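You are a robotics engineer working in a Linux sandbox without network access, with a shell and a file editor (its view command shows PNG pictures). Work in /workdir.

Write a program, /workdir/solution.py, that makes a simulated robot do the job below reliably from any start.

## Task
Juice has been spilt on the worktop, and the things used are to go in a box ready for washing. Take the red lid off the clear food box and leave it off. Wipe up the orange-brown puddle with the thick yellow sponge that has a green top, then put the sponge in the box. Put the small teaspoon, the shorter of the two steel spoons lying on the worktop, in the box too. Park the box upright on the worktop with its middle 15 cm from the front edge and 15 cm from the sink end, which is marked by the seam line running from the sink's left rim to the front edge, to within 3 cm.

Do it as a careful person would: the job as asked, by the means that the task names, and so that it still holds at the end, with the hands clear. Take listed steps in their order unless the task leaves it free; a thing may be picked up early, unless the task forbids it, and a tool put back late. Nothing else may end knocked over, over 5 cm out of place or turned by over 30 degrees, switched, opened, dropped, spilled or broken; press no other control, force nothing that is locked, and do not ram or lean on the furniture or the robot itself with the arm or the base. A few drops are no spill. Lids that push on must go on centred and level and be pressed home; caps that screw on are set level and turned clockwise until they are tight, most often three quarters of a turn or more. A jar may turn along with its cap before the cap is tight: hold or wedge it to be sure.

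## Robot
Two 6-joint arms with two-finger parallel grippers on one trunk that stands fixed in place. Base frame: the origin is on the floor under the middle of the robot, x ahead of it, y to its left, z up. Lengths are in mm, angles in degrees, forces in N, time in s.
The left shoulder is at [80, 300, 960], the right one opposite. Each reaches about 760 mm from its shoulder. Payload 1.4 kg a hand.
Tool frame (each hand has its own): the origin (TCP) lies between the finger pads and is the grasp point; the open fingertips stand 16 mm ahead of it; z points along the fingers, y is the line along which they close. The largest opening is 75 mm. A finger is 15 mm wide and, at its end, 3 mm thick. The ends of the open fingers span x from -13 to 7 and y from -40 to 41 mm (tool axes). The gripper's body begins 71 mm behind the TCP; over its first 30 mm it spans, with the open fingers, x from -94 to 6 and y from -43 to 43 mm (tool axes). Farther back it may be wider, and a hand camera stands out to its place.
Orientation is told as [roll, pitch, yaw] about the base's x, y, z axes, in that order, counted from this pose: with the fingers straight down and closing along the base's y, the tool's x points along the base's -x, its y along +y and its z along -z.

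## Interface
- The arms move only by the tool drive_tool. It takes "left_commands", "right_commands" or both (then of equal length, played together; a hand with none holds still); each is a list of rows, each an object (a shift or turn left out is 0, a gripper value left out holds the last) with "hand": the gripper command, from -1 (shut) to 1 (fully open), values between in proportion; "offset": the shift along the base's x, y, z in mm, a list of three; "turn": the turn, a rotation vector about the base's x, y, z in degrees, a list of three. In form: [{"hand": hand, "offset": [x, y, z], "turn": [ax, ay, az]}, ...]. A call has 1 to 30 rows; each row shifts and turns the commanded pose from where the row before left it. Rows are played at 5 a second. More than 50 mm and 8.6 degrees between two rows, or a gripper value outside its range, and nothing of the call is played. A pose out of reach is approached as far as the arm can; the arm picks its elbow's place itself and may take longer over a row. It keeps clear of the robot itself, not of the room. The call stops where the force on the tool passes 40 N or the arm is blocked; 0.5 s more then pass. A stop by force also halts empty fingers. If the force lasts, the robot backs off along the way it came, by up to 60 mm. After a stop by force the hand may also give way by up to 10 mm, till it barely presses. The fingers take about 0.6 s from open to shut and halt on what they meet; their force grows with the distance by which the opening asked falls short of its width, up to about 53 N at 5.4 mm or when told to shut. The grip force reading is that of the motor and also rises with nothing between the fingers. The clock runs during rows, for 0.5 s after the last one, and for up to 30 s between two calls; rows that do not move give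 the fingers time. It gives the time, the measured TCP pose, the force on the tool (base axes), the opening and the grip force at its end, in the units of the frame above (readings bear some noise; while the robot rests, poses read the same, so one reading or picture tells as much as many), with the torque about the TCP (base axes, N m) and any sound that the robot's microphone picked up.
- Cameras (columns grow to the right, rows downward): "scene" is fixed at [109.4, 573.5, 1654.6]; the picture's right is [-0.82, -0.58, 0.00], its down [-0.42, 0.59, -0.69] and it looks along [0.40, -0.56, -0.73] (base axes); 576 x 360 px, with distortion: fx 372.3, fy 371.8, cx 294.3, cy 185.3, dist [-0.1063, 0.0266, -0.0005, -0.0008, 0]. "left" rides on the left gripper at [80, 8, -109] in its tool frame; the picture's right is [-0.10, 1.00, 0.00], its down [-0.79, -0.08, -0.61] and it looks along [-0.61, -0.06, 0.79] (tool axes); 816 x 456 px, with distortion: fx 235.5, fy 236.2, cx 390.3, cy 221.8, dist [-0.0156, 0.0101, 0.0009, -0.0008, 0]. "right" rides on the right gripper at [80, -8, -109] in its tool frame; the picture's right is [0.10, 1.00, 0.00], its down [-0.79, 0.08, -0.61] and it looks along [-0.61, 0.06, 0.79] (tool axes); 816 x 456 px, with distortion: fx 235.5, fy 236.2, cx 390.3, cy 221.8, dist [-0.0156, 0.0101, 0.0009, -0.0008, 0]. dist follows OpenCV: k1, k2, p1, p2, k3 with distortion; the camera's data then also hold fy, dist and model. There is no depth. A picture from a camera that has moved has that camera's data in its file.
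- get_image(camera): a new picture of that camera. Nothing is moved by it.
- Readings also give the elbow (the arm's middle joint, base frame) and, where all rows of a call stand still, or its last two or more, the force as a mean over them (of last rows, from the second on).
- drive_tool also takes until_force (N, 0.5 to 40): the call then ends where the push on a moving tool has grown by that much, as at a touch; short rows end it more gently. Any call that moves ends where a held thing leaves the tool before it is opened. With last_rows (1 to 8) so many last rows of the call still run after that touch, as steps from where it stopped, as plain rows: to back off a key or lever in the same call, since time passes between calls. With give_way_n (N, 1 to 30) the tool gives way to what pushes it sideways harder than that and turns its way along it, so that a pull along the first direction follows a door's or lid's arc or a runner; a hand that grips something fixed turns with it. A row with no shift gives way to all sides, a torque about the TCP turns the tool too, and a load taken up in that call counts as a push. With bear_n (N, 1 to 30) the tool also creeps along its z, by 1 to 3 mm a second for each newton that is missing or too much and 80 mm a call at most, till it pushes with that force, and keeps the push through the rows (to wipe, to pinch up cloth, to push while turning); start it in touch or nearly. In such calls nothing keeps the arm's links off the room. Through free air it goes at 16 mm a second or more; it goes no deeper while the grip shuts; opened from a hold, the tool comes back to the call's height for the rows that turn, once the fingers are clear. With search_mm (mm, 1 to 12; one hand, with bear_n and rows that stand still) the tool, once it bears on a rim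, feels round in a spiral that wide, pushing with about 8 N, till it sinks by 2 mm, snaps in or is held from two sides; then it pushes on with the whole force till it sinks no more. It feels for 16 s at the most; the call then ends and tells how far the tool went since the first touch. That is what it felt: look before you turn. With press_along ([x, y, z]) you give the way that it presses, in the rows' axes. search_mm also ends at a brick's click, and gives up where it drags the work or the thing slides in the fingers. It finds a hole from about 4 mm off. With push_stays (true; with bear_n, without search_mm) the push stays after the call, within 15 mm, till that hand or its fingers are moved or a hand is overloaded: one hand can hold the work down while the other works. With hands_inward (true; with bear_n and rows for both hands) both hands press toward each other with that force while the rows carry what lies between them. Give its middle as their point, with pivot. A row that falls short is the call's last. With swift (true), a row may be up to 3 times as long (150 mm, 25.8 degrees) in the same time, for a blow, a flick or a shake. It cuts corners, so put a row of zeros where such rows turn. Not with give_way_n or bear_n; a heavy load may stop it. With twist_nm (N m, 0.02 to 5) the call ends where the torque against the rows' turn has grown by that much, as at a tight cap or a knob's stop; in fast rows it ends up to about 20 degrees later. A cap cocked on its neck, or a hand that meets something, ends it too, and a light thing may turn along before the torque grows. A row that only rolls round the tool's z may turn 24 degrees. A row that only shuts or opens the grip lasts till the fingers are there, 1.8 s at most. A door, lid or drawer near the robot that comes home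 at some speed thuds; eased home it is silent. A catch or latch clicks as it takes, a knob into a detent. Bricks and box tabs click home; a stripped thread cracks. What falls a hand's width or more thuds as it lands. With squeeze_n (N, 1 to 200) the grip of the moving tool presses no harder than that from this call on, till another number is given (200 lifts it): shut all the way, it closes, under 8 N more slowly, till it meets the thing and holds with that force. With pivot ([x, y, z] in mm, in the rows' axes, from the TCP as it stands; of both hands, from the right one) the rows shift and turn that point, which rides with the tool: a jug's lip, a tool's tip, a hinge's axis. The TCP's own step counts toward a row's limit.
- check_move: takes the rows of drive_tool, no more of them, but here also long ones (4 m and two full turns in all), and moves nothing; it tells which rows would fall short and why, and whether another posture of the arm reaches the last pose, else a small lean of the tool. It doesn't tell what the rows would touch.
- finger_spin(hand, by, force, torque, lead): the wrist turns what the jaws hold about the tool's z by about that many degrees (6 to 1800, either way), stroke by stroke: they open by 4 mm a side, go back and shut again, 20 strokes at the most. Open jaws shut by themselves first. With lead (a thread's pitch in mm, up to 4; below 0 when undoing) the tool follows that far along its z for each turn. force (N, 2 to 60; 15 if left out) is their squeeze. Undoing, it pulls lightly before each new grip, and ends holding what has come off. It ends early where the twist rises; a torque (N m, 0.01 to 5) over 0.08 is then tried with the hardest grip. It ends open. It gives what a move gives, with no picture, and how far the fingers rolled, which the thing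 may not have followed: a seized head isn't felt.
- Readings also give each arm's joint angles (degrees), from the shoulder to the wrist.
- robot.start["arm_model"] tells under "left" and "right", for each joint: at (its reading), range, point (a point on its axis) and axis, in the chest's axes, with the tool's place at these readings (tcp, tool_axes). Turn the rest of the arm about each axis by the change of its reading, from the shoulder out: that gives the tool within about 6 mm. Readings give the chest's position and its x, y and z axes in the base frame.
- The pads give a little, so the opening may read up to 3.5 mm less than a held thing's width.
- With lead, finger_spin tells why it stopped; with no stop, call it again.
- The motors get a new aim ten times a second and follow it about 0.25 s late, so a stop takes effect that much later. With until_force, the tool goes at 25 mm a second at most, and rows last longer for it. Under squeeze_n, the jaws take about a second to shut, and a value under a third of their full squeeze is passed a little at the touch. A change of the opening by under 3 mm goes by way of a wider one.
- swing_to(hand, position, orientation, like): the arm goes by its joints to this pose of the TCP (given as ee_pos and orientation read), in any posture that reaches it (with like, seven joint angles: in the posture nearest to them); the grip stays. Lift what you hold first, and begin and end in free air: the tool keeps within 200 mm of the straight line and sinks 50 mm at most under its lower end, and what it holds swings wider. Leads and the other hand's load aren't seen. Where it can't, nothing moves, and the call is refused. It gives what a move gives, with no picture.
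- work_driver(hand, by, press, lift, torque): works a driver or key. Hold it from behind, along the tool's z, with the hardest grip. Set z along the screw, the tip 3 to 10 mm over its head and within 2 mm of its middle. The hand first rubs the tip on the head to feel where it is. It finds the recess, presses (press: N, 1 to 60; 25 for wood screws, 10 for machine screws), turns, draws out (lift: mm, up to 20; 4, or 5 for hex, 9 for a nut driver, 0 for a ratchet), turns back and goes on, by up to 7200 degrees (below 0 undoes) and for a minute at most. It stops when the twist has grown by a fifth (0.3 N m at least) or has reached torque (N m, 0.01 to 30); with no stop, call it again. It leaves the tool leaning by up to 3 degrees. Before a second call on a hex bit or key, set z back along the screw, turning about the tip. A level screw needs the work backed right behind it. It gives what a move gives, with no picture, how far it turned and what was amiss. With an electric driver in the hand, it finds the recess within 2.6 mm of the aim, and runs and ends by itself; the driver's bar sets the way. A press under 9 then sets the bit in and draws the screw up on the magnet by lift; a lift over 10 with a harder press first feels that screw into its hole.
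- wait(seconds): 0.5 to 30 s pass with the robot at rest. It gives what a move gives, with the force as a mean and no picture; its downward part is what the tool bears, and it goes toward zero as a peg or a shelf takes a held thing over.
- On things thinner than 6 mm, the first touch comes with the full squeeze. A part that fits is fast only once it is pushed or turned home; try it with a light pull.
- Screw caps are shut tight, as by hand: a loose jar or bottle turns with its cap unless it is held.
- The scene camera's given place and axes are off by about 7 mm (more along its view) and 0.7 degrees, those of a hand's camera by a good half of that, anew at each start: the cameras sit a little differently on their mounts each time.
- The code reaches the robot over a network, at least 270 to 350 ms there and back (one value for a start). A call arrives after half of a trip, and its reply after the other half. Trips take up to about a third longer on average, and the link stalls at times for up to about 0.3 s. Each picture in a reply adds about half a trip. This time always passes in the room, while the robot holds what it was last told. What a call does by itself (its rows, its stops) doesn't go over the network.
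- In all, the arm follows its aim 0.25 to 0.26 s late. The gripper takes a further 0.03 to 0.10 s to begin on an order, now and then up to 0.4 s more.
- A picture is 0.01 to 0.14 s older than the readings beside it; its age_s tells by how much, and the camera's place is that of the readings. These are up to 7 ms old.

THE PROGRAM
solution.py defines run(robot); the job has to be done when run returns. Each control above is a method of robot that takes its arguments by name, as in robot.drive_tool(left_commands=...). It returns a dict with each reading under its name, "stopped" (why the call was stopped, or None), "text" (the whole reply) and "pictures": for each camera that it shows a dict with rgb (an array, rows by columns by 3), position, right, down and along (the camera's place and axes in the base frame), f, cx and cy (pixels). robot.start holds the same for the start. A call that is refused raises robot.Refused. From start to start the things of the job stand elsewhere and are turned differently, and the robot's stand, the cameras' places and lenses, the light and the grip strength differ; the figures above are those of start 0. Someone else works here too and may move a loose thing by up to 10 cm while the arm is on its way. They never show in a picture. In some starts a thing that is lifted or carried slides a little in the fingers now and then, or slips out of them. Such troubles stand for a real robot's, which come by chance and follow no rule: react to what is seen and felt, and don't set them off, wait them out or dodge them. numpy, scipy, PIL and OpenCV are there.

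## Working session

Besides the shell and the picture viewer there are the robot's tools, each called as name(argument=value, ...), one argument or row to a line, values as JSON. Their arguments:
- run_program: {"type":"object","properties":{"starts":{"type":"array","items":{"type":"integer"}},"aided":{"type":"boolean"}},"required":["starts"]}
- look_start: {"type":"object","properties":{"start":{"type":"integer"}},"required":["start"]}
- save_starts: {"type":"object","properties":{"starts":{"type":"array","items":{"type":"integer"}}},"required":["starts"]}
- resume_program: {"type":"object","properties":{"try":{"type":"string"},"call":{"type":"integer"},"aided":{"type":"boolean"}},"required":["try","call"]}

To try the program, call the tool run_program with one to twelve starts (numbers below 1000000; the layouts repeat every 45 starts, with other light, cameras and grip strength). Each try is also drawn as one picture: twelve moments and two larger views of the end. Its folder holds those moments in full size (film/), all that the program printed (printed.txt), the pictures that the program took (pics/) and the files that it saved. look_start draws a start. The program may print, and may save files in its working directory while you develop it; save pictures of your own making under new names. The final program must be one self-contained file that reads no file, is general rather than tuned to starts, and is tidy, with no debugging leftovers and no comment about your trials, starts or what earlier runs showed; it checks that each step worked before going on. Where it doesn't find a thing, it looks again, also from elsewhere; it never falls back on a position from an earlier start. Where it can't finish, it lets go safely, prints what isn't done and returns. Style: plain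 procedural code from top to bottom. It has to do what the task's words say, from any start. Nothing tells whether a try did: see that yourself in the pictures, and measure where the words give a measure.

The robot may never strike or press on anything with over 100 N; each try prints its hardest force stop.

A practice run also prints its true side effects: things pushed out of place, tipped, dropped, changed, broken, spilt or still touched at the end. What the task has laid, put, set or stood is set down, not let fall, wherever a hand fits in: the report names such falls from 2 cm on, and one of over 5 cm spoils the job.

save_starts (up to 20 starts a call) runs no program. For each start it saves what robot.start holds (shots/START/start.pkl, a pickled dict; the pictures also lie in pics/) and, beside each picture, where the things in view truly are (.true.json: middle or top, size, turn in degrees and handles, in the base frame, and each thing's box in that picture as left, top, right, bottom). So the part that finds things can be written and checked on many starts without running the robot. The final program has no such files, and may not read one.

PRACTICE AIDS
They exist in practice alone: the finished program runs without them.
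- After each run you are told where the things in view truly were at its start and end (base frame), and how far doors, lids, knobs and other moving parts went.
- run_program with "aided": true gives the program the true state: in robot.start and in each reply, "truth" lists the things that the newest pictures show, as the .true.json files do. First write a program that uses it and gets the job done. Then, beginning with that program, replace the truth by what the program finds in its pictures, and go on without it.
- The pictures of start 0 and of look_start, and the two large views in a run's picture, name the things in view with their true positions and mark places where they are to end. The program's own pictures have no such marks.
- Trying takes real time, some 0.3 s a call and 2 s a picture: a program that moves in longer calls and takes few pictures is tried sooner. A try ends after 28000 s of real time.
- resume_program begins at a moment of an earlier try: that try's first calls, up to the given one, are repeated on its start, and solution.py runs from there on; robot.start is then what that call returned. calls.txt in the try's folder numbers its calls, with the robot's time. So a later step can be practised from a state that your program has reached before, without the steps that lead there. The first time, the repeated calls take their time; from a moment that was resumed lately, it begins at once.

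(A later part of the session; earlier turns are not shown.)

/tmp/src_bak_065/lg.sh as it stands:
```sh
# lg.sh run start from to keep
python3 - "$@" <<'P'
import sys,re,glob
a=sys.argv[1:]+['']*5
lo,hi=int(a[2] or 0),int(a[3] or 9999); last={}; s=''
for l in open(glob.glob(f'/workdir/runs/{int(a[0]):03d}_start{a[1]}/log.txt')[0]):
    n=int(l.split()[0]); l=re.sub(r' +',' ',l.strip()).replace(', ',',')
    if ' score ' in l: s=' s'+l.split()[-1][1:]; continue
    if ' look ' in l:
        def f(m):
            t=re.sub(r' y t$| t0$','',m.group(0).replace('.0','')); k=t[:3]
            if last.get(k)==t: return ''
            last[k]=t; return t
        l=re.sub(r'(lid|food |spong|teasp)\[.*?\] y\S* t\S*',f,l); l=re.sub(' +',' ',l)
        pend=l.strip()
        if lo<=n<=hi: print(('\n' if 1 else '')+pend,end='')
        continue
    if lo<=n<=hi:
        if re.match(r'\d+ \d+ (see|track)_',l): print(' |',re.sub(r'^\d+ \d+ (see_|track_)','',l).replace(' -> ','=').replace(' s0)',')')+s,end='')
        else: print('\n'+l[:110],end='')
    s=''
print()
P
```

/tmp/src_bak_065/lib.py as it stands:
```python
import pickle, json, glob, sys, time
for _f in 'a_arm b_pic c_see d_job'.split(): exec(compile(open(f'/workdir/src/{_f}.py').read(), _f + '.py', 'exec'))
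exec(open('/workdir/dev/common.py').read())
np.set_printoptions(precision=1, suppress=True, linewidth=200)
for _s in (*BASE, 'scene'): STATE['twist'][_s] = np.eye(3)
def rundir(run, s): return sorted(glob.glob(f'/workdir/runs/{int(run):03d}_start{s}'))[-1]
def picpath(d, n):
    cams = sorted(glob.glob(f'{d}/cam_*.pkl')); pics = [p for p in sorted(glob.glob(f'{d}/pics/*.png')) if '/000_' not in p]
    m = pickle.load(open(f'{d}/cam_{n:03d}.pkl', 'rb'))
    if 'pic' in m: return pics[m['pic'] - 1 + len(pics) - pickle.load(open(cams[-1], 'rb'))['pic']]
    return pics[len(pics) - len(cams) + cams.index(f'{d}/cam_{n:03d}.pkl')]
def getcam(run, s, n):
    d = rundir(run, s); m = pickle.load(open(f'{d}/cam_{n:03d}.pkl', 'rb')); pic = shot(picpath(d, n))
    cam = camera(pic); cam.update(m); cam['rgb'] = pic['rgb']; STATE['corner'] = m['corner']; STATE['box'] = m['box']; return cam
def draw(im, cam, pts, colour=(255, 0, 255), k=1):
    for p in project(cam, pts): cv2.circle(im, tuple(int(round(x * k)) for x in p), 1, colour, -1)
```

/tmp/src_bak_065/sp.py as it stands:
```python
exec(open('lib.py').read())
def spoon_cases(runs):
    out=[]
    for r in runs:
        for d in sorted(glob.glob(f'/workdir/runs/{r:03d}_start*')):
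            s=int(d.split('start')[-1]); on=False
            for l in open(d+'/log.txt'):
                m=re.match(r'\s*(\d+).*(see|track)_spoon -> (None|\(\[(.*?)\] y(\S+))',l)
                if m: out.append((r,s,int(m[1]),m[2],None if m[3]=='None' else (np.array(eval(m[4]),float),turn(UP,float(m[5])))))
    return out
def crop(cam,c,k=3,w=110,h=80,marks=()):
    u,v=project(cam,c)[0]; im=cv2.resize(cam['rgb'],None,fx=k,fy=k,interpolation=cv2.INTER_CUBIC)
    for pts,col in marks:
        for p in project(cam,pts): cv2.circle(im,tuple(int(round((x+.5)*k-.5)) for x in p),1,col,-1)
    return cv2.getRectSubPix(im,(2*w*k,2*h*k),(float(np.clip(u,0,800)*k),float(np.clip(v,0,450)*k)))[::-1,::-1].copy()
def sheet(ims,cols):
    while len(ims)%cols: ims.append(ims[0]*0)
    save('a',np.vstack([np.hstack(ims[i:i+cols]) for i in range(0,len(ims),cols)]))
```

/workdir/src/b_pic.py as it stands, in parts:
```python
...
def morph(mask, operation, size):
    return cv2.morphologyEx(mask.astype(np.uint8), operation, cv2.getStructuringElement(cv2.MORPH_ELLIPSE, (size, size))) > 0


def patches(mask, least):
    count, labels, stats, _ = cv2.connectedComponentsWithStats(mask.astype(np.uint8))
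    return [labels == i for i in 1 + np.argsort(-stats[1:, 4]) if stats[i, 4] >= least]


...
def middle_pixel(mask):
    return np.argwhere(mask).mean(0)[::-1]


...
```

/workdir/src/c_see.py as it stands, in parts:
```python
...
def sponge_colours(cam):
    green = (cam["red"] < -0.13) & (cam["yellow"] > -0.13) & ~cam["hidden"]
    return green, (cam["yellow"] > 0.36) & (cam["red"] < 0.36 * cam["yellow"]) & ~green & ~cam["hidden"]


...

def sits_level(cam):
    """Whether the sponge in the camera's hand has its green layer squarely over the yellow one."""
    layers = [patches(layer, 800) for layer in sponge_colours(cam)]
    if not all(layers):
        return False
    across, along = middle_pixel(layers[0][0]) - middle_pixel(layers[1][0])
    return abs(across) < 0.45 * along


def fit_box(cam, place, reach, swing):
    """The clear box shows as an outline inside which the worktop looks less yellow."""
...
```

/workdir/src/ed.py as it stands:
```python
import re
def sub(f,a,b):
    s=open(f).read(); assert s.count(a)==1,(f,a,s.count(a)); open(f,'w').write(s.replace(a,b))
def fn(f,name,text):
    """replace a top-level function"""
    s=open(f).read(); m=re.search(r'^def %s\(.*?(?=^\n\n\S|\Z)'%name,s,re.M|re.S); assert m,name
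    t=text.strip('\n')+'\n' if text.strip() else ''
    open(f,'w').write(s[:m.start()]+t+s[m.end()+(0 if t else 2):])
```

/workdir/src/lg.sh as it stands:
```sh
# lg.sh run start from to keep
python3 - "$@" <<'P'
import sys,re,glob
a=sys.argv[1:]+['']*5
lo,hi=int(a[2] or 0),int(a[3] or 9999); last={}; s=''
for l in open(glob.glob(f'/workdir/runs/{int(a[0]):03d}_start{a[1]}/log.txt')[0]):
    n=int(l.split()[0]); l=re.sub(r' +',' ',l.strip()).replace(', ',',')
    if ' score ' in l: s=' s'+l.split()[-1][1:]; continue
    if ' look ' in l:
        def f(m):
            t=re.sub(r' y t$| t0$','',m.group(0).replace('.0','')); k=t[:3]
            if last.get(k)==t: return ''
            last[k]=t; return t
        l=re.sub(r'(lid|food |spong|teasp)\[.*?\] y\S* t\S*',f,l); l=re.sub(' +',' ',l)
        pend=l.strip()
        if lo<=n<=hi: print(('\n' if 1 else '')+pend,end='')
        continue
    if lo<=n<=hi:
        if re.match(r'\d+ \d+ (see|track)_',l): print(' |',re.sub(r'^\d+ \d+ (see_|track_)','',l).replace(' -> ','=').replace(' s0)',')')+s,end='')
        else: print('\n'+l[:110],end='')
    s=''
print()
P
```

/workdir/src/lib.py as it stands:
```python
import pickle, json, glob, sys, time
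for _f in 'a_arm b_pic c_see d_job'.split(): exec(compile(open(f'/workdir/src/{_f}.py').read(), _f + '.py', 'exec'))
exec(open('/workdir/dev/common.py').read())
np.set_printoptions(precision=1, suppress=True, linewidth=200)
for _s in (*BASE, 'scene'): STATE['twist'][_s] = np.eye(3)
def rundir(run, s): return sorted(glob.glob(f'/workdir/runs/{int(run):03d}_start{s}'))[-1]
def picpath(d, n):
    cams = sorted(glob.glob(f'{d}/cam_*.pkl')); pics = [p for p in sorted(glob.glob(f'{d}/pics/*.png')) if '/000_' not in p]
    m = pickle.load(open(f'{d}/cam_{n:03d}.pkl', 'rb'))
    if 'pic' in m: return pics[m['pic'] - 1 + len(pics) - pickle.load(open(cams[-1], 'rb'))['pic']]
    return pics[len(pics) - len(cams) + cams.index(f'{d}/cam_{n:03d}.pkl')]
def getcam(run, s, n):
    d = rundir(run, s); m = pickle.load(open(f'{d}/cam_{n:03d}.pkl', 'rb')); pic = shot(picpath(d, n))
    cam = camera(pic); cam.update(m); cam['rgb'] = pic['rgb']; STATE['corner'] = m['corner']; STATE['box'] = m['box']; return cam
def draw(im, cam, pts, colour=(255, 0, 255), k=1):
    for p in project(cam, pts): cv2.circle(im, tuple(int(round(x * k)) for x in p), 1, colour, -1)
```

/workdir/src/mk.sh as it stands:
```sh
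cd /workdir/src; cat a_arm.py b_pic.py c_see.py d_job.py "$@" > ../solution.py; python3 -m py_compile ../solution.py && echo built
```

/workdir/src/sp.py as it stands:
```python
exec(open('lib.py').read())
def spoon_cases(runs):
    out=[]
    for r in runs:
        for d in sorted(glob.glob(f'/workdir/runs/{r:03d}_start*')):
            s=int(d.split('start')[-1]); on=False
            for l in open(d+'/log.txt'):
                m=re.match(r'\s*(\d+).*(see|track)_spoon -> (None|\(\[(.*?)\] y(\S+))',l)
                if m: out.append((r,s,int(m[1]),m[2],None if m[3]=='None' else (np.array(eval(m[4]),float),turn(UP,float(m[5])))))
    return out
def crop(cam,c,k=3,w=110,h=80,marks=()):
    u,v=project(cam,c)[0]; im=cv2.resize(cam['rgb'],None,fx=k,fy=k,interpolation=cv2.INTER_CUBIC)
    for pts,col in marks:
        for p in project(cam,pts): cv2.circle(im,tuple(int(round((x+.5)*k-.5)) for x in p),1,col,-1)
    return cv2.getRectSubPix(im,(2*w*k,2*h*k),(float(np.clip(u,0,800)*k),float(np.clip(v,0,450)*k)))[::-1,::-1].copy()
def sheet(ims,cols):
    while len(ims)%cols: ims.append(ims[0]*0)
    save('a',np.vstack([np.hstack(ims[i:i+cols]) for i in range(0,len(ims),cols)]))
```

run_program(
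  starts=[90,91,92,94,95,96,97,98,99,100,101,102],
  aided=true,
)

```text
start 90: the program ran to its end; ended at 419 s after 248 calls; force stops 0; side effects: none; picture: runs/067_start90/film.png
truly, at the start (base frame, mm): food box middle [620.0, 50.0, 930.0], turned 0.0 degrees; sponge middle [670.0, -160.0, 916.0]; teaspoon middle [616.0, 291.0, 907.0], turned 78.0 degrees; worktop top [760.0, 520.0, 900.0], turned -90.0 degrees; scouring pad middle [530.0, 400.0, 905.0]; top kitchen drawer middle [622.0, 85.0, 777.0], slid to 0.0 (shut 0.0, open 475.0); lid middle [620.0, 50.0, 959.0], turned 0.0 degrees; mug middle [510.0, 684.0, 954.0], turned -90.0 degrees
truly, at the end (base frame, mm): food box middle [536.0, -120.0, 930.0], turned 10.0 degrees; sponge middle [537.0, -121.0, 920.0]; teaspoon middle [530.0, -110.0, 943.0], turned 24.0 degrees; worktop top [760.0, 520.0, 900.0], turned -90.0 degrees; scouring pad middle [530.0, 400.0, 905.0]; lid middle [493.0, 553.0, 913.0], turned -4.0 degrees; mug middle [510.0, 684.0, 954.0], turned -90.0 degrees; plain spoon middle [756.0, 442.0, 905.0], turned -2.0 degrees
truly, parts that move: top kitchen drawer slides from 0 (shut) to 475 (open) mm: 0 at the start, 0 to 0 on the way, 0 at the end; second kitchen drawer slides from 0 (shut) to 475 (open) mm: 0 at the start, 0 to 0 on the way, 0 at the end; right pan cupboard door turns from 0 (shut) to 108 (open) degrees: 0 at the start, 0 to 0 on the way, 0 at the end

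start 91: the program ran to its end; ended at 417 s after 253 calls; force stops 0; side effects: food box tipped; teaspoon is still touched; food box is still touched; sponge is still touched; picture: runs/067_start91/film.png
truly, at the start (base frame, mm): food box middle [570.0, 50.0, 930.0], turned 0.0 degrees; sponge middle [671.0, -121.0, 916.0]; teaspoon middle [650.0, 316.0, 907.0], turned 122.0 degrees; worktop top [710.0, 520.0, 900.0], turned -90.0 degrees; scouring pad middle [480.0, 400.0, 905.0]; top kitchen drawer middle [572.0, 85.0, 777.0], slid to 0.0 (shut 0.0, open 475.0); lid middle [570.0, 50.0, 959.0], turned 0.0 degrees; second kitchen drawer middle [572.0, 85.0, 634.0], slid to 0.0 (shut 0.0, open 475.0)
truly, at the end (base frame, mm): food box middle [352.0, 408.0, 1104.0], turned 25.0 degrees; sponge middle [347.0, 408.0, 1096.0]; teaspoon middle [395.0, 404.0, 1102.0], turned -152.0 degrees; worktop top [710.0, 520.0, 900.0], turned -90.0 degrees; scouring pad middle [480.0, 400.0, 905.0]; lid middle [445.0, 541.0, 913.0], turned -4.0 degrees; mug middle [460.0, 684.0, 954.0], turned -90.0 degrees; plain spoon middle [706.0, 442.0, 905.0], turned -2.0 degrees; side plate middle [710.0, 600.0, 910.0], turned -60.0 degrees
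truly, parts that move: top kitchen drawer slides from 0 (shut) to 475 (open) mm: 0 at the start, 0 to 0 on the way, 0 at the end; second kitchen drawer slides from 0 (shut) to 475 (open) mm: 0 at the start, 0 to 0 on the way, 0 at the end
Stopped: the teaspoon did not go into the box
Not done: put the teaspoon in the box; park the box

start 92: the program ran to its end; ended at 448 s after 255 calls; force stops 0; side effects: none; picture: runs/067_start92/film.png
truly, at the start (base frame, mm): food box middle [570.0, 50.0, 930.0], turned 0.0 degrees; sponge middle [618.0, -191.0, 916.0]; teaspoon middle [692.0, 163.0, 907.0], turned -21.0 degrees; worktop top [710.0, 520.0, 900.0], turned -90.0 degrees; scouring pad middle [480.0, 400.0, 905.0]; top kitchen drawer middle [572.0, 85.0, 777.0], slid to 0.0 (shut 0.0, open 475.0); lid middle [570.0, 50.0, 959.0], turned 0.0 degrees; second kitchen drawer middle [572.0, 85.0, 634.0], slid to 0.0 (shut 0.0, open 475.0)
truly, at the end (base frame, mm): food box middle [490.0, -121.0, 930.0], turned 10.0 degrees; sponge middle [487.0, -122.0, 920.0]; teaspoon middle [490.0, -122.0, 942.0], turned 10.0 degrees; worktop top [710.0, 520.0, 900.0], turned -90.0 degrees; scouring pad middle [480.0, 400.0, 905.0]; lid middle [446.0, 550.0, 913.0], turned -5.0 degrees; mug middle [460.0, 684.0, 954.0], turned -90.0 degrees; plain spoon middle [706.0, 442.0, 905.0], turned -2.0 degrees; side plate middle [710.0, 600.0, 910.0], turned -60.0 degrees
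truly, parts that move: top kitchen drawer slides from 0 (shut) to 475 (open) mm: 0 at the start, 0 to 0 on the way, 0 at the end; second kitchen drawer slides from 0 (shut) to 475 (open) mm: 0 at the start, 0 to 0 on the way, 0 at the end; right pan cupboard door turns from 0 (shut) to 108 (open) degrees: 0 at the start, 0 to 0 on the way, 0 at the end; spray bottle trigger turns from 0 (shut) to 20 (open) degrees: -0 at the start, -0 to -0 on the way, -0 at the end; third kitchen drawer slides from 0 (shut) to 475 (open) mm: 0 at the start, 0 to 0 on the way, 0 at the end

start 94: the program ran to its end; ended at 208 s after 119 calls; force stops 0; side effects: sponge was laid on the spill, not wiped over it; picture: runs/067_start94/film.png
truly, at the start (base frame, mm): food box middle [570.0, 100.0, 930.0], turned 0.0 degrees; sponge middle [632.0, -53.0, 916.0]; teaspoon middle [545.0, 252.0, 907.0], turned 81.0 degrees; worktop top [710.0, 570.0, 900.0], turned -90.0 degrees; scouring pad middle [480.0, 450.0, 905.0]; top kitchen drawer middle [572.0, 135.0, 777.0], slid to 0.0 (shut 0.0, open 475.0); lid middle [570.0, 100.0, 959.0], turned 0.0 degrees; second kitchen drawer middle [572.0, 135.0, 634.0], slid to 0.0 (shut 0.0, open 475.0)
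truly, at the end (base frame, mm): food box middle [498.0, 95.0, 930.0], turned -34.0 degrees; sponge middle [632.0, -53.0, 916.0]; teaspoon middle [545.0, 252.0, 907.0], turned 81.0 degrees; worktop top [710.0, 570.0, 900.0], turned -90.0 degrees; scouring pad middle [480.0, 450.0, 905.0]; lid middle [453.0, 196.0, 944.0], turned -65.0 degrees; mug middle [460.0, 734.0, 954.0], turned -90.0 degrees; plain spoon middle [706.0, 492.0, 905.0], turned -2.0 degrees; side plate middle [710.0, 650.0, 910.0], turned -60.0 degrees
truly, parts that move: top kitchen drawer slides from 0 (shut) to 475 (open) mm: 0 at the start, 0 to 0 on the way, 0 at the end; second kitchen drawer slides from 0 (shut) to 475 (open) mm: 0 at the start, 0 to 0 on the way, 0 at the end
Stopped: the lid was not found
Not done: take the lid off; wipe up the puddle; put the sponge in the box; put the teaspoon in the box; park the box

start 95: the program ran to its end; ended at 418 s after 284 calls; force stops 0; side effects: sponge was laid on the spill, not wiped over it; picture: runs/067_start95/film.png
truly, at the start (base frame, mm): food box middle [520.0, 0.0, 930.0], turned 0.0 degrees; sponge middle [656.0, -130.0, 916.0]; teaspoon middle [664.0, 199.0, 907.0], turned -90.0 degrees; worktop top [660.0, 470.0, 900.0], turned -90.0 degrees; scouring pad middle [430.0, 350.0, 905.0]; mug middle [410.0, 634.0, 954.0], turned -90.0 degrees; lid middle [520.0, 0.0, 959.0], turned 0.0 degrees; plain spoon middle [656.0, 392.0, 905.0], turned -2.0 degrees; top kitchen drawer middle [522.0, 35.0, 777.0], slid to 0.0 (shut 0.0, open 475.0)
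truly, at the end (base frame, mm): food box middle [447.0, 7.0, 930.0], turned 15.0 degrees; sponge middle [650.0, -138.0, 916.0]; teaspoon middle [664.0, 199.0, 907.0], turned -90.0 degrees; scouring pad middle [431.0, 350.0, 905.0]; lid middle [428.0, 506.0, 913.0], turned -4.0 degrees; plain spoon middle [656.0, 392.0, 905.0], turned -2.0 degrees
truly, parts that move: top kitchen drawer slides from 0 (shut) to 475 (open) mm: 0 at the start, 0 to 0 on the way, 0 at the end; second kitchen drawer slides from 0 (shut) to 475 (open) mm: 0 at the start, 0 to 0 on the way, 0 at the end; spray bottle trigger turns from 0 (shut) to 20 (open) degrees: -0 at the start, -0 to -0 on the way, -0 at the end
Stopped: the sponge could not be picked up
Not done: wipe up the puddle; put the sponge in the box; put the teaspoon in the box; park the box

start 96: the program ran to its end; ended at 415 s after 260 calls; force stops 0; side effects: none; picture: runs/067_start96/film.png
truly, at the start (base frame, mm): food box middle [570.0, 0.0, 930.0], turned 0.0 degrees; sponge middle [695.0, -168.0, 916.0]; teaspoon middle [688.0, 148.0, 907.0], turned 72.0 degrees; worktop top [710.0, 470.0, 900.0], turned -90.0 degrees; scouring pad middle [480.0, 350.0, 905.0]; top kitchen drawer middle [572.0, 35.0, 777.0], slid to 0.0 (shut 0.0, open 475.0); lid middle [570.0, 0.0, 959.0], turned 0.0 degrees; second kitchen drawer middle [572.0, 35.0, 634.0], slid to 0.0 (shut 0.0, open 475.0)
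truly, at the end (base frame, mm): food box middle [447.0, 3.0, 930.0], turned 15.0 degrees; sponge middle [633.0, -131.0, 916.0]; teaspoon middle [688.0, 148.0, 907.0], turned 72.0 degrees; scouring pad middle [480.0, 350.0, 905.0]; plain spoon middle [706.0, 392.0, 905.0], turned -2.0 degrees
truly, parts that move: top kitchen drawer slides from 0 (shut) to 475 (open) mm: 0 at the start, 0 to 0 on the way, 0 at the end; second kitchen drawer slides from 0 (shut) to 475 (open) mm: 0 at the start, 0 to 0 on the way, 0 at the end
Stopped: the sponge could not be picked up
Not done: wipe up the puddle; put the sponge in the box; put the teaspoon in the box; park the box

start 97: the program ran to its end; ended at 394 s after 237 calls; force stops 0; side effects: none; picture: runs/067_start97/film.png
truly, at the start (base frame, mm): food box middle [520.0, 0.0, 930.0], turned 0.0 degrees; sponge middle [586.0, -131.0, 916.0]; teaspoon middle [678.0, 160.0, 907.0], turned -77.0 degrees; worktop top [660.0, 470.0, 900.0], turned -90.0 degrees; scouring pad middle [430.0, 350.0, 905.0]; mug middle [410.0, 634.0, 954.0], turned -90.0 degrees; lid middle [520.0, 0.0, 959.0], turned 0.0 degrees; plain spoon middle [656.0, 392.0, 905.0], turned -2.0 degrees; top kitchen drawer middle [522.0, 35.0, 777.0], slid to 0.0 (shut 0.0, open 475.0)
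truly, at the end (base frame, mm): food box middle [441.0, -169.0, 930.0], turned 10.0 degrees; sponge middle [443.0, -169.0, 920.0]; teaspoon middle [440.0, -171.0, 941.0], turned 8.0 degrees; worktop top [660.0, 470.0, 900.0], turned -90.0 degrees; lid middle [414.0, 491.0, 913.0], turned -2.0 degrees; scouring pad middle [430.0, 350.0, 905.0]; mug middle [410.0, 634.0, 954.0], turned -90.0 degrees; plain spoon middle [656.0, 392.0, 905.0], turned -2.0 degrees; side plate middle [660.0, 550.0, 910.0], turned -60.0 degrees; slim teaspoon middle [731.0, -424.0, 826.0], turned 1.0 degrees; slim teaspoon middle [732.0, -433.0, 826.0], turned 12.0 degrees; patterned fork middle [739.0, -461.0, 833.0], turned 47.0 degrees; small whisk middle [763.0, -478.0, 845.0], turned 84.0 degrees
truly, parts that move: top kitchen drawer slides from 0 (shut) to 475 (open) mm: 0 at the start, 0 to 0 on the way, 0 at the end; second kitchen drawer slides from 0 (shut) to 475 (open) mm: 0 at the start, 0 to 0 on the way, 0 at the end; spray bottle trigger turns from 0 (shut) to 20 (open) degrees: -0 at the start, -0 to -0 on the way, -0 at the end

start 98: the program ran to its end; ended at 490 s after 273 calls; force stops 0; side effects: none; picture: runs/067_start98/film.png
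truly, at the start (base frame, mm): food box middle [620.0, 100.0, 930.0], turned 0.0 degrees; sponge middle [756.0, -51.0, 916.0]; teaspoon middle [729.0, 244.0, 907.0], turned 109.0 degrees; worktop top [760.0, 570.0, 900.0], turned -90.0 degrees; scouring pad middle [530.0, 450.0, 905.0]; top kitchen drawer middle [622.0, 135.0, 777.0], slid to 0.0 (shut 0.0, open 475.0); lid middle [620.0, 100.0, 959.0], turned 0.0 degrees; second kitchen drawer middle [622.0, 135.0, 634.0], slid to 0.0 (shut 0.0, open 475.0)
truly, at the end (base frame, mm): food box middle [541.0, -70.0, 930.0], turned 10.0 degrees; sponge middle [549.0, -70.0, 920.0]; teaspoon middle [539.0, -74.0, 941.0], turned -171.0 degrees; worktop top [760.0, 570.0, 900.0], turned -90.0 degrees; scouring pad middle [530.0, 450.0, 905.0]; plain spoon middle [756.0, 492.0, 905.0], turned -2.0 degrees
truly, parts that move: top kitchen drawer slides from 0 (shut) to 475 (open) mm: 0 at the start, 0 to 0 on the way, 0 at the end; second kitchen drawer slides from 0 (shut) to 475 (open) mm: 0 at the start, 0 to 0 on the way, 0 at the end; right pan cupboard door turns from 0 (shut) to 108 (open) degrees: 0 at the start, 0 to 0 on the way, 0 at the end; spray bottle trigger turns from 0 (shut) to 20 (open) degrees: -0 at the start, -0 to -0 on the way, -0 at the end; third kitchen drawer slides from 0 (shut) to 475 (open) mm: 0 at the start, 0 to 0 on the way, 0 at the end

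start 99: the program ran to its end; ended at 455 s after 267 calls; force stops 0; side effects: none; picture: runs/067_start99/film.png
truly, at the start (base frame, mm): food box middle [520.0, 0.0, 930.0], turned 0.0 degrees; sponge middle [569.0, -199.0, 916.0]; teaspoon middle [615.0, 189.0, 907.0], turned 46.0 degrees; worktop top [660.0, 470.0, 900.0], turned -90.0 degrees; scouring pad middle [430.0, 350.0, 905.0]; mug middle [410.0, 634.0, 954.0], turned -90.0 degrees; lid middle [520.0, 0.0, 959.0], turned 0.0 degrees; plain spoon middle [656.0, 392.0, 905.0], turned -2.0 degrees; top kitchen drawer middle [522.0, 35.0, 777.0], slid to 0.0 (shut 0.0, open 475.0)
truly, at the end (base frame, mm): food box middle [442.0, -172.0, 930.0], turned 10.0 degrees; sponge middle [447.0, -172.0, 920.0]; teaspoon middle [441.0, -174.0, 941.0], turned 5.0 degrees; worktop top [660.0, 470.0, 900.0], turned -90.0 degrees; lid middle [398.0, 488.0, 913.0], turned 0.0 degrees; scouring pad middle [430.0, 350.0, 905.0]; mug middle [410.0, 634.0, 954.0], turned -90.0 degrees; plain spoon middle [656.0, 392.0, 905.0], turned -2.0 degrees; side plate middle [660.0, 550.0, 910.0], turned -60.0 degrees; slim teaspoon middle [731.0, -424.0, 826.0], turned 1.0 degrees; patterned fork middle [739.0, -461.0, 833.0], turned 47.0 degrees; slim teaspoon middle [732.0, -433.0, 826.0], turned 12.0 degrees; small whisk middle [763.0, -478.0, 845.0], turned 84.0 degrees
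truly, parts that move: top kitchen drawer slides from 0 (shut) to 475 (open) mm: 0 at the start, 0 to 0 on the way, 0 at the end; second kitchen drawer slides from 0 (shut) to 475 (open) mm: 0 at the start, 0 to 0 on the way, 0 at the end; third kitchen drawer slides from 0 (shut) to 475 (open) mm: 0 at the start, 0 to 0 on the way, 0 at the end; right pan cupboard door turns from 0 (shut) to 108 (open) degrees: 0 at the start, 0 to 0 on the way, 0 at the end

start 100: the program ran to its end; ended at 421 s after 251 calls; force stops 0; side effects: none; picture: runs/067_start100/film.png
truly, at the start (base frame, mm): food box middle [520.0, 100.0, 930.0], turned 0.0 degrees; sponge middle [611.0, -147.0, 916.0]; teaspoon middle [694.0, 227.0, 907.0], turned -19.0 degrees; worktop top [660.0, 570.0, 900.0], turned -90.0 degrees; scouring pad middle [430.0, 450.0, 905.0]; lid middle [520.0, 100.0, 959.0], turned 0.0 degrees; top kitchen drawer middle [522.0, 135.0, 777.0], slid to 0.0 (shut 0.0, open 475.0)
truly, at the end (base frame, mm): food box middle [439.0, -73.0, 930.0], turned 10.0 degrees; sponge middle [443.0, -73.0, 920.0]; teaspoon middle [438.0, -75.0, 941.0], turned 10.0 degrees; worktop top [660.0, 570.0, 900.0], turned -90.0 degrees; scouring pad middle [430.0, 450.0, 905.0]; lid middle [405.0, 586.0, 913.0], turned 3.0 degrees; plain spoon middle [656.0, 492.0, 905.0], turned -2.0 degrees; mug middle [410.0, 734.0, 954.0], turned -90.0 degrees; side plate middle [660.0, 650.0, 910.0], turned -60.0 degrees; bowl middle [741.0, -515.0, 882.0], turned -90.0 degrees; small whisk middle [763.0, -378.0, 845.0], turned 84.0 degrees; patterned fork middle [739.0, -361.0, 833.0], turned 47.0 degrees; bowl middle [741.0, -515.0, 854.0], turned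 -90.0 degrees; top kitchen drawer middle [522.0, 135.0, 777.0], slid to 0.0 (shut 0.0, open 475.0); slim teaspoon middle [731.0, -324.0, 826.0], turned 1.0 degrees; slim teaspoon middle [732.0, -333.0, 826.0], turned 12.0 degrees
truly, parts that move: top kitchen drawer slides from 0 (shut) to 475 (open) mm: 0 at the start, 0 to 0 on the way, 0 at the end; second kitchen drawer slides from 0 (shut) to 475 (open) mm: 0 at the start, 0 to 0 on the way, 0 at the end; spray bottle trigger turns from 0 (shut) to 20 (open) degrees: -0 at the start, -0 to -0 on the way, -0 at the end

start 101: the program ran to its end; ended at 539 s after 327 calls; force stops 0; side effects: none; picture: runs/067_start101/film.png
truly, at the start (base frame, mm): food box middle [570.0, 0.0, 930.0], turned 0.0 degrees; sponge middle [645.0, -168.0, 916.0]; teaspoon middle [678.0, 170.0, 907.0], turned -165.0 degrees; worktop top [710.0, 470.0, 900.0], turned -90.0 degrees; scouring pad middle [480.0, 350.0, 905.0]; top kitchen drawer middle [572.0, 35.0, 777.0], slid to 0.0 (shut 0.0, open 475.0); lid middle [570.0, 0.0, 959.0], turned 0.0 degrees; second kitchen drawer middle [572.0, 35.0, 634.0], slid to 0.0 (shut 0.0, open 475.0); mug middle [460.0, 634.0, 954.0], turned -90.0 degrees
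truly, at the end (base frame, mm): food box middle [484.0, -174.0, 930.0], turned 11.0 degrees; sponge middle [483.0, -173.0, 920.0]; teaspoon middle [482.0, -175.0, 942.0], turned -174.0 degrees; worktop top [710.0, 470.0, 900.0], turned -90.0 degrees; lid middle [431.0, 491.0, 913.0], turned 3.0 degrees; scouring pad middle [480.0, 350.0, 905.0]; mug middle [460.0, 634.0, 954.0], turned -90.0 degrees; side plate middle [710.0, 550.0, 910.0], turned -60.0 degrees; plain spoon middle [706.0, 392.0, 905.0], turned -2.0 degrees
truly, parts that move: top kitchen drawer slides from 0 (shut) to 475 (open) mm: 0 at the start, 0 to 0 on the way, 0 at the end; second kitchen drawer slides from 0 (shut) to 475 (open) mm: 0 at the start, 0 to 0 on the way, 0 at the end; spray bottle trigger turns from 0 (shut) to 20 (open) degrees: -0 at the start, -0 to -0 on the way, -0 at the end

start 102: the program ran to its end; ended at 401 s after 246 calls; force stops 0; side effects: none; picture: runs/067_start102/film.png
truly, at the start (base frame, mm): food box middle [520.0, 0.0, 930.0], turned 0.0 degrees; sponge middle [648.0, -183.0, 916.0]; teaspoon middle [685.0, 124.0, 907.0], turned -12.0 degrees; worktop top [660.0, 470.0, 900.0], turned -90.0 degrees; scouring pad middle [430.0, 350.0, 905.0]; mug middle [410.0, 634.0, 954.0], turned -90.0 degrees; lid middle [520.0, 0.0, 959.0], turned 0.0 degrees; plain spoon middle [656.0, 392.0, 905.0], turned -2.0 degrees; top kitchen drawer middle [522.0, 35.0, 777.0], slid to 0.0 (shut 0.0, open 475.0)
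truly, at the end (base frame, mm): food box middle [439.0, -173.0, 930.0], turned 10.0 degrees; sponge middle [438.0, -172.0, 920.0]; teaspoon middle [439.0, -176.0, 942.0], turned 10.0 degrees; worktop top [660.0, 470.0, 900.0], turned -90.0 degrees; lid middle [402.0, 491.0, 913.0], turned 0.0 degrees; scouring pad middle [430.0, 350.0, 905.0]; mug middle [410.0, 634.0, 954.0], turned -90.0 degrees; side plate middle [660.0, 550.0, 910.0], turned -60.0 degrees; plain spoon middle [656.0, 392.0, 905.0], turned -2.0 degrees; slim teaspoon middle [731.0, -424.0, 826.0], turned 1.0 degrees; patterned fork middle [739.0, -461.0, 833.0], turned 47.0 degrees; slim teaspoon middle [732.0, -433.0, 826.0], turned 12.0 degrees
truly, parts that move: top kitchen drawer slides from 0 (shut) to 475 (open) mm: 0 at the start, 0 to 0 on the way, 0 at the end; second kitchen drawer slides from 0 (shut) to 475 (open) mm: 0 at the start, 0 to 0 on the way, 0 at the end; third kitchen drawer slides from 0 (shut) to 475 (open) mm: 0 at the start, 0 to 0 on the way, 0 at the end; right pan cupboard door turns from 0 (shut) to 108 (open) degrees: 0 at the start, 0 to 0 on the way, 0 at the end; spray bottle trigger turns from 0 (shut) to 20 (open) degrees: -0 at the start, -0 to -0 on the way, -0 at the end
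```

```bash
cd /workdir/src; python3 sm.py 66; python3 sm.py 67
```

```text
26 447s dragx2 | 179:s-box.19 181:s-box.14 183:s-box.11 193:R LEFT 197:R LEFT 215:t-spoon.21
38 433s dragx2 | 172:sw3 180:R LEFT 210:R LEFT 214:R LEFT
44 416s dragx1 | 172:s-box.16 174:s-box.16 176:s-box.14 186:R LEFT 190:R LEFT
90 415s dragx1 | 11:s-lid.00 149:R LEFT 171:s-box.17 173:s-box.14 175:s-box.11 184:R LEFT 188:R LEFT
91 412s dragx1 | 104:s-lid.95 170:s-box.18 172:s-box.16 174:s-box.14 184:R LEFT 188:R LEFT 219:t-box.14 226:t-box.12 233:t-box.15 240:t-box.14 248:t-box.12
92 444s dragx2 | 167:s-box.18 169:s-box.17 171:s-box.16 181:R LEFT 185:R LEFT
94 203s  | 97:s-lid.58 99:s-lid.57 100:s-lid.67 101:s-lid.22 103:s-lid.58 105:s-lid.63 107:s-lid.54 108:s-lid.68 109:s-lid.30 111:s-lid.38 113:s-lid.62 115:s-lid.41 117:s-lid.54
95 412s dragx1 | 12:s-room_for_lid.36 14:s-room_for_lid.64 240:R LEFT
96 409s dragx2 topple_spongex1 | 217:R LEFT
97 390s dragx1 | 32:sw3 132:R LEFT 162:R LEFT 166:R LEFT
98 486s dragx3 | 166:s-box.14 168:s-box.14 170:s-box.14 180:R LEFT 201:s-spoon.50 203:s-spoon.47 206:s-spoon.31
99 452s take_spoonx2 | 166:R LEFT 192:L LEFT 204:sw3 220:s-spoon
100 418s dragx1 | 103:s-lid.00 155:s-box.13 157:s-box.15 159:s-box.17 169:R LEFT 173:R LEFT
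101 535s dragx4 take_spoonx2 | 109:s-lid.00 156:R LEFT 186:R LEFT 190:R LEFT 209:t-spoon.20 239:L LEFT 240:s-box.05 281:t-box.14
102 397s dragx1 | 109:s-lid.00 170:R LEFT
```

```bash
cd /workdir/src; sh lg.sh 67 95 128 175 | cut -c1-180; sh lg.sh 67 96 150 200 | cut -c1-180; grep -h sits_level ../runs/067_start9[56]/log.txt | awk '{print $1,$5}' | tr '\n' ' '
```

```text
129 207 grip left 30 -> 29.7 f0.0 at [432,38,971]
132 211 look left [403,29,1045] food [447,7,930] y15 | box=([443,4,939] y15) s.43
132 211 put_box -> ([443,4,939] y15 s0)
133 215 > wipe_puddle([[444,-153,900],arr(2519,3)])
133 215 > take_sponge([604,-183,900])
134 217 grip right 75 -> 74.9 f0.0 at [402,-373,1093]
136 219 look right [494,-205,1069] | sponge=([649,-136,919] y179) s.95
136 219 > drag(right,([649,-136,919] y-1 s0),track_sponge,[-8,3,13],75,[-50,-14,0],16.90)
139 224 look right [594,-146,1008] | sponge=([655,-127,917] y0) s.00
142 227 look right [639,-127,964] | sponge=([658,-126,912] y-0) s.97
146 235 grip right 75 -> 74.9 f0.1 at [598,-141,966]
149 240 look right [490,-180,1070] spong[611,-137,916] | sponge=([605,-141,919] y18) s.97
152 243 look right [572,-154,994] | sponge=([606,-141,915] y18) s.00
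155 246 look right [596,-145,954] | sponge=([608,-139,912] y18) s.94
158 251 grip right 28 -> 29.0 f10.4 at [610,-138,924]
160 253 look right [610,-137,967] spong[614,-135,957]
160 253 sits_level -> False
162 257 grip right 75 -> 74.9 f0.0 at [611,-137,924]
165 260 look right [496,-172,1070] spong[616,-135,916] | sponge=([609,-139,919] y18) s.97
168 263 look right [574,-148,997] | sponge=([612,-140,915] y18) s.00
171 266 look right [600,-144,956] | sponge=([614,-139,912] y18) s.95
174 271 grip right 28 -> 29.4 f9.7 at [616,-138,924]

151 265 grip right 75 -> 75.0 f0.2 at [595,-150,978]
154 270 look right [490,-177,1070] spong[604,-144,916] | sponge=([599,-143,922] y-164) s.95
157 273 look right [562,-153,997] | sponge=([599,-144,924] y17) s.00
160 277 look right [590,-146,970] | sponge=([601,-145,921] y16) s.96
165 284 grip right 28 -> 29.0 f10.2 at [604,-144,937]
167 286 look right [606,-143,988] spong[609,-143,969]
167 286 sits_level -> False
169 291 grip right 75 -> 74.8 f0.0 at [606,-143,930]
172 294 look right [492,-174,1064] spong[611,-142,916] | sponge=([607,-141,924] y16) s.96
175 298 look right [570,-152,992] | sponge=([605,-142,923] y16) s.00
178 301 look right [593,-145,964] | sponge=([607,-142,920] y14) s.94
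183 309 grip right 28 -> 29.4 f13.3 at [608,-143,927]
185 311 look right [608,-143,974] spong[613,-143,961]
185 311 sits_level -> False
187 316 grip right 75 -> 75.0 f0.1 at [608,-144,926]
190 319 look right [497,-171,1069] spong[613,-143,916] | sponge=([609,-144,923] y16) s.97
193 322 look right [573,-154,990] | sponge=([607,-142,923] y16) s.00
196 326 look right [596,-144,965] | sponge=([609,-141,920] y16) s.95
200 332 grip right 28 -> 29.2 f10.3 at [612,-140,932]
160 False 176 False 193 False 209 False 227 False 243 False 261 False 279 False 167 False 185 False 202 False 220 False 238 False 255 False 
```

```bash
cd /workdir/src; cat > t37.py <<'E'
exec(open('sp.py').read())
ims=[]
for item in sys.argv[1].split(','):
    r,s,n=map(int,item.split(':')); cam=getcam(r,s,n); im=cam['rgb'].copy(); g,y=sponge_colours(cam)
    G,Y=patches(g,800),patches(y,800); print(item,[(p.sum(),middle_pixel(p).round()) for p in G],[(p.sum(),middle_pixel(p).round()) for p in Y])
    im2=im.copy(); im2[g]=(0,255,0); im2[y]=(255,0,255)
    ims+= [cv2.resize(i[::-1,::-1],None,fx=.8,fy=.8,interpolation=cv2.INTER_AREA) for i in (im,im2)]
sheet(ims,2)
E
python3 t37.py 67:95:160,67:96:167
```

```text
67:95:160 [(np.int64(5166), array([692., 297.])), (np.int64(3821), array([394., 193.])), (np.int64(972), array([263., 246.]))] [(np.int64(8049), array([396., 153.]))]
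67:96:167 [(np.int64(4285), array([671., 282.])), (np.int64(3602), array([387., 187.]))] [(np.int64(6113), array([390., 149.]))]
```

View /workdir/v/a.png

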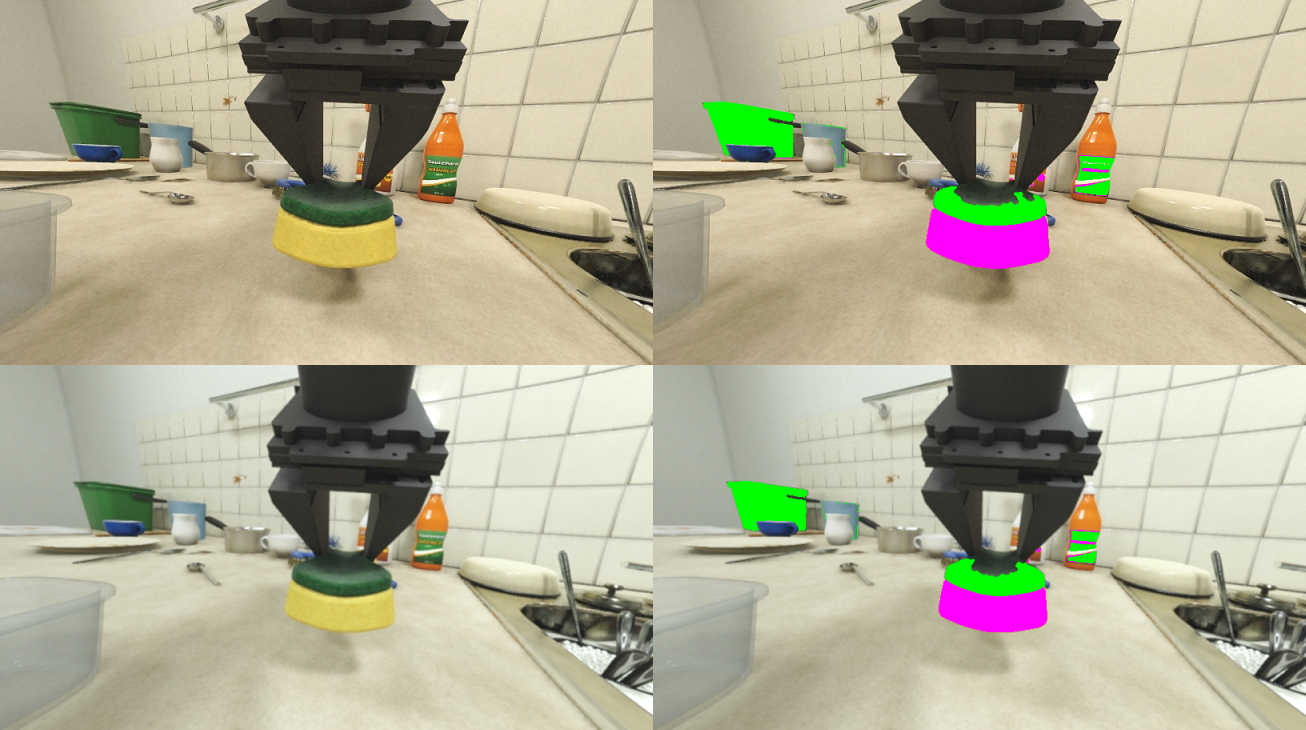

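```bash
cd /workdir/src; python3 - <<'E'
from ed import *
fn('c_see.py','sits_level','''
def sits_level(cam):
    """Whether the sponge in the camera's hand has its green layer squarely over the yellow one."""
    green, yellow = sponge_colours(cam)
    for foam in patches(yellow, 1500)[:1]:
        for top in patches(green & morph(foam, cv2.MORPH_DILATE, 61), 300)[:1]:
            across, along = middle_pixel(top) - middle_pixel(foam)
            return abs(across) < 0.45 * along
    return False
''')
E
cat > t38.py <<'E'
exec(open('sp.py').read())
for r in (65,66,67):
  for d in sorted(glob.glob(f'/workdir/runs/{r:03d}_start*')):
    s=int(d.split('start')[-1]); ns=[int(l.split()[0]) for l in open(d+'/log.txt') if ('see_juice' in l or 'sits_level' in l) and int(l.split()[0])>60]
    print(r,s,''.join('01'[int(sits_level(getcam(r,s,n)))] for n in sorted(set(ns))),end=' | ')
E
python3 t38.py; sh lg.sh 67 91 196 232 | cut -c1-180;  sh lg.sh 67 94 60 101 | cut -c1-180
```

```text
65 26  | 65 32 11 | 65 33 11 | 65 34 11 | 65 36 11 | 65 37 11 | 65 38 11 | 65 39 11 | 65 40 11 | 65 42 11 | 65 43 11 | 65 44 00000000 | 66 26 111 | 66 38 1111 | 66 44 111 | 67 100 111 | 67 101 111 | 67 102 111 | 67 90 111 | 67 91 111 | 67 92 111 | 67 94  | 67 95 11111111 | 67 96 111111 | 67 97 111 | 67 98 111 | 67 99 111 | 
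196 315 look right [389,19,1056] | load=[6085,0]
197 321 > load_spoon()
197 321 > take_spoon([628,219,900])
198 322 grip left 75 -> 75.0 f0.0 at [391,411,1093]
200 324 look left [516,234,1067] | box=([445,64,930] y23) s.16 | spoon=([653,318,897] y122) s.50 | spoon=([653,318,897] y122)
200 324 spoon_hold -> ([-5,0,18] y40 s43)
203 328 look left [624,325,983] | spoon=([655,313,893] y121) s.51
206 331 look left [650,310,934] | spoon=([655,313,893] y120) s.53
210 340 grip left 0 -> 2.1 f30.9 at [658,308,911]
211 342 take_spoon -> [5.00,43.44]
214 346 look left [414,80,1040] teasp[407,83,1040] y137 t84 | box=([443,65,931] y22) s.46
216 351 look left [456,71,1032] teasp[446,68,1027] y-167 t91 | box=([455,63,929] y22) s.18
219 354 look left [468,69,998] teasp[457,65,994] y-169 t91 | box=None s.14
222 359 look left [418,79,1038] teasp[410,81,1038] y138 t83 | box=([444,66,931] y21) s.50
224 364 look left [456,72,1029] teasp[446,69,1024] y-169 t90 | box=([458,64,928] y21) s.17
226 366 look left [470,69,998] teasp[458,65,994] y-169 t90 | box=None s.12
229 370 look left [419,79,1039] teasp[410,81,1038] y139 t82 | box=([444,66,931] y22) s.50
231 375 look left [458,72,1030] teasp[448,70,1025] y-169 t90 | box=([455,63,929] y20) s.18

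61 101 look left [553,193,1009] lid[495,94,961] y-34 food [496,94,930] y-34 | lid=([495,95,964] y-34) s.85
64 104 look left [545,169,970] | lid=([497,91,967] y-34) s.91
68 110 look right [431,-5,1020] lid[496,93,963] y-34 t2 | lid=([500,97,969] y-34 s3) s.00
71 114 look right [447,24,968] food [496,93,930] y-34 | lid=([498,98,967] y-34 s3) s.99
79 129 shift_lid -> ([452,128,970] y-34 s0)
80 132 > lay_lid_aside(([452,128,970] y-34 s0),([452,598,913] y0 s0))
80 132 > pinch_lid(([452,128,970] y-34 s0),([-40,-49,2] y127 s80),8,6)
84 140 look left [326,70,1031] lid[441,185,945] y-54 t26 food [498,95,930] y-34 | lid=([434,182,965] y-36 s3) s.71
86 143 look left [332,146,976] | lid=([444,186,943] y-51 s25) s.86
89 146 look left [365,172,958] | lid=([446,183,943] y-55 s25) s.79
92 154 grip left 0 -> 0.0 f20.9 at [384,186,947]
92 154 lay_lid_aside -> True
93 156 grip left 50 -> 50.2 f0.0 at [384,186,947]
97 163 look left [433,249,1027] lid[453,196,944] y-65 t25 | lid=None s.58
99 167 look left [366,298,1094] | lid=None s.57
100 167 look scene | lid=None s.67
101 167 look right [404,-374,1090] | lid=None s.22
```

```bash
cd /workdir/src; python3 sh.py 67 91 206-219 2 0.8; cp ../v/a.png ../v/b.png; python3 sh.py 67 94 64-100 3 0.62;  grep -E "^(7[2-9]|80) " ../runs/067_start94/joints.txt | sed -E 's/ read \[[^]]*\]//' | cut -c1-170; grep '!!' ../runs/067_start9[14]/log.txt | cut -c1-200
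```

```text
4
9
72 right rows 2 aim [ 36.7  23.7  90.1  17.   16.8 -14.5] q [ 36.9  23.3  90.2  16.7  16.  -14.7] p [460, 44, 974] F [-5, -4, -2]
73 right rows 1 aim [ 36.3  22.5  91.1  17.   16.8 -15.2] q [ 36.8  23.2  90.3  16.8  16.4 -15.1] p [460, 44, 975] F [7, 5, 2]
74 left rows 4 aim [ -0.5  39.4  88.8   8.9 -72.3 -49.6] q [  1.5  40.1  88.    7.9 -69.4 -48.9] p [534, 145, 964] F [2, 5, -1]
74 right rows 4 aim [ 37.1  25.   87.2  13.4  16.6 -14.4] q [ 36.9  24.3  88.4  18.   16.1 -14.7] p [462, 46, 975] F [-9, -9, 0]
75 left rows 19 aim [  4.3  32.3  98.7  17.5 -75.4 -38.5] q [  4.1  31.6  98.4  17.7 -74.7 -38.7] p [476, 161, 978] F [-3, -1, 1]
75 right rows 19 aim [44.4 21.2 91.9 11.6 10.8 -9.7] q [44.3 20.8 91.4 12.1 10.4 -9.7] p [428, 91, 999] F [1, -1, 2]
76 left rows 3 aim [  5.8  32.3  97.3  15.9 -72.7 -38.5] q [  5.3  31.6  97.2  17.2 -73.1 -37.9] p [486, 171, 978] F [-6, -3, 0]
76 right rows 3 aim [ 43.7  19.9  92.7  16.9  11.1 -10.3] q [ 43.9  20.7  92.4  16.2  11.1 -10.1] p [417, 78, 981] F [3, 3, 1]
77 left rows 2 aim [  8.4  37.4  85.6  32.4 -74.9 -28.3] q [  7.8  36.   86.6  31.8 -74.1 -28.9] p [501, 193, 986] F [1, 2, 0]
78 right rows 2 aim [ 42.8  13.6 100.3  15.1  12.2 -11. ] q [ 43.2  14.6  99.8  15.2  11.9 -10.6] p [399, 55, 983] F [6, 5, 1]
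79 right rows 4 aim [ 41.6   4.5  99.1  25.5  13.4 -11.9] q [ 41.8   5.1  99.6  24.9  13.1 -11.4] p [377, 22, 1034] F [2, 4, -2]
80 right rows 11 aim [-13.    3.2  76.7  69.8   2.   -1.9] q [-12.7   3.7  76.5  69.7   2.1  -2.4] p [403, -373, 1094] F [0, 0, -2]
../runs/067_start91/log.txt: 50    75       !! ['left'] heard: pop
../runs/067_start91/log.txt:184   301   !! ['right'] stopped in row 2 (right hand): the held thing left the tool; the commanded pose is now the measured one
../runs/067_start91/log.txt:188   306   !! ['right'] stopped in row 2 (right hand): the held thing left the tool; the commanded pose is now the measured one
../runs/067_start94/log.txt: 49    76       !! ['left'] heard: pop
```

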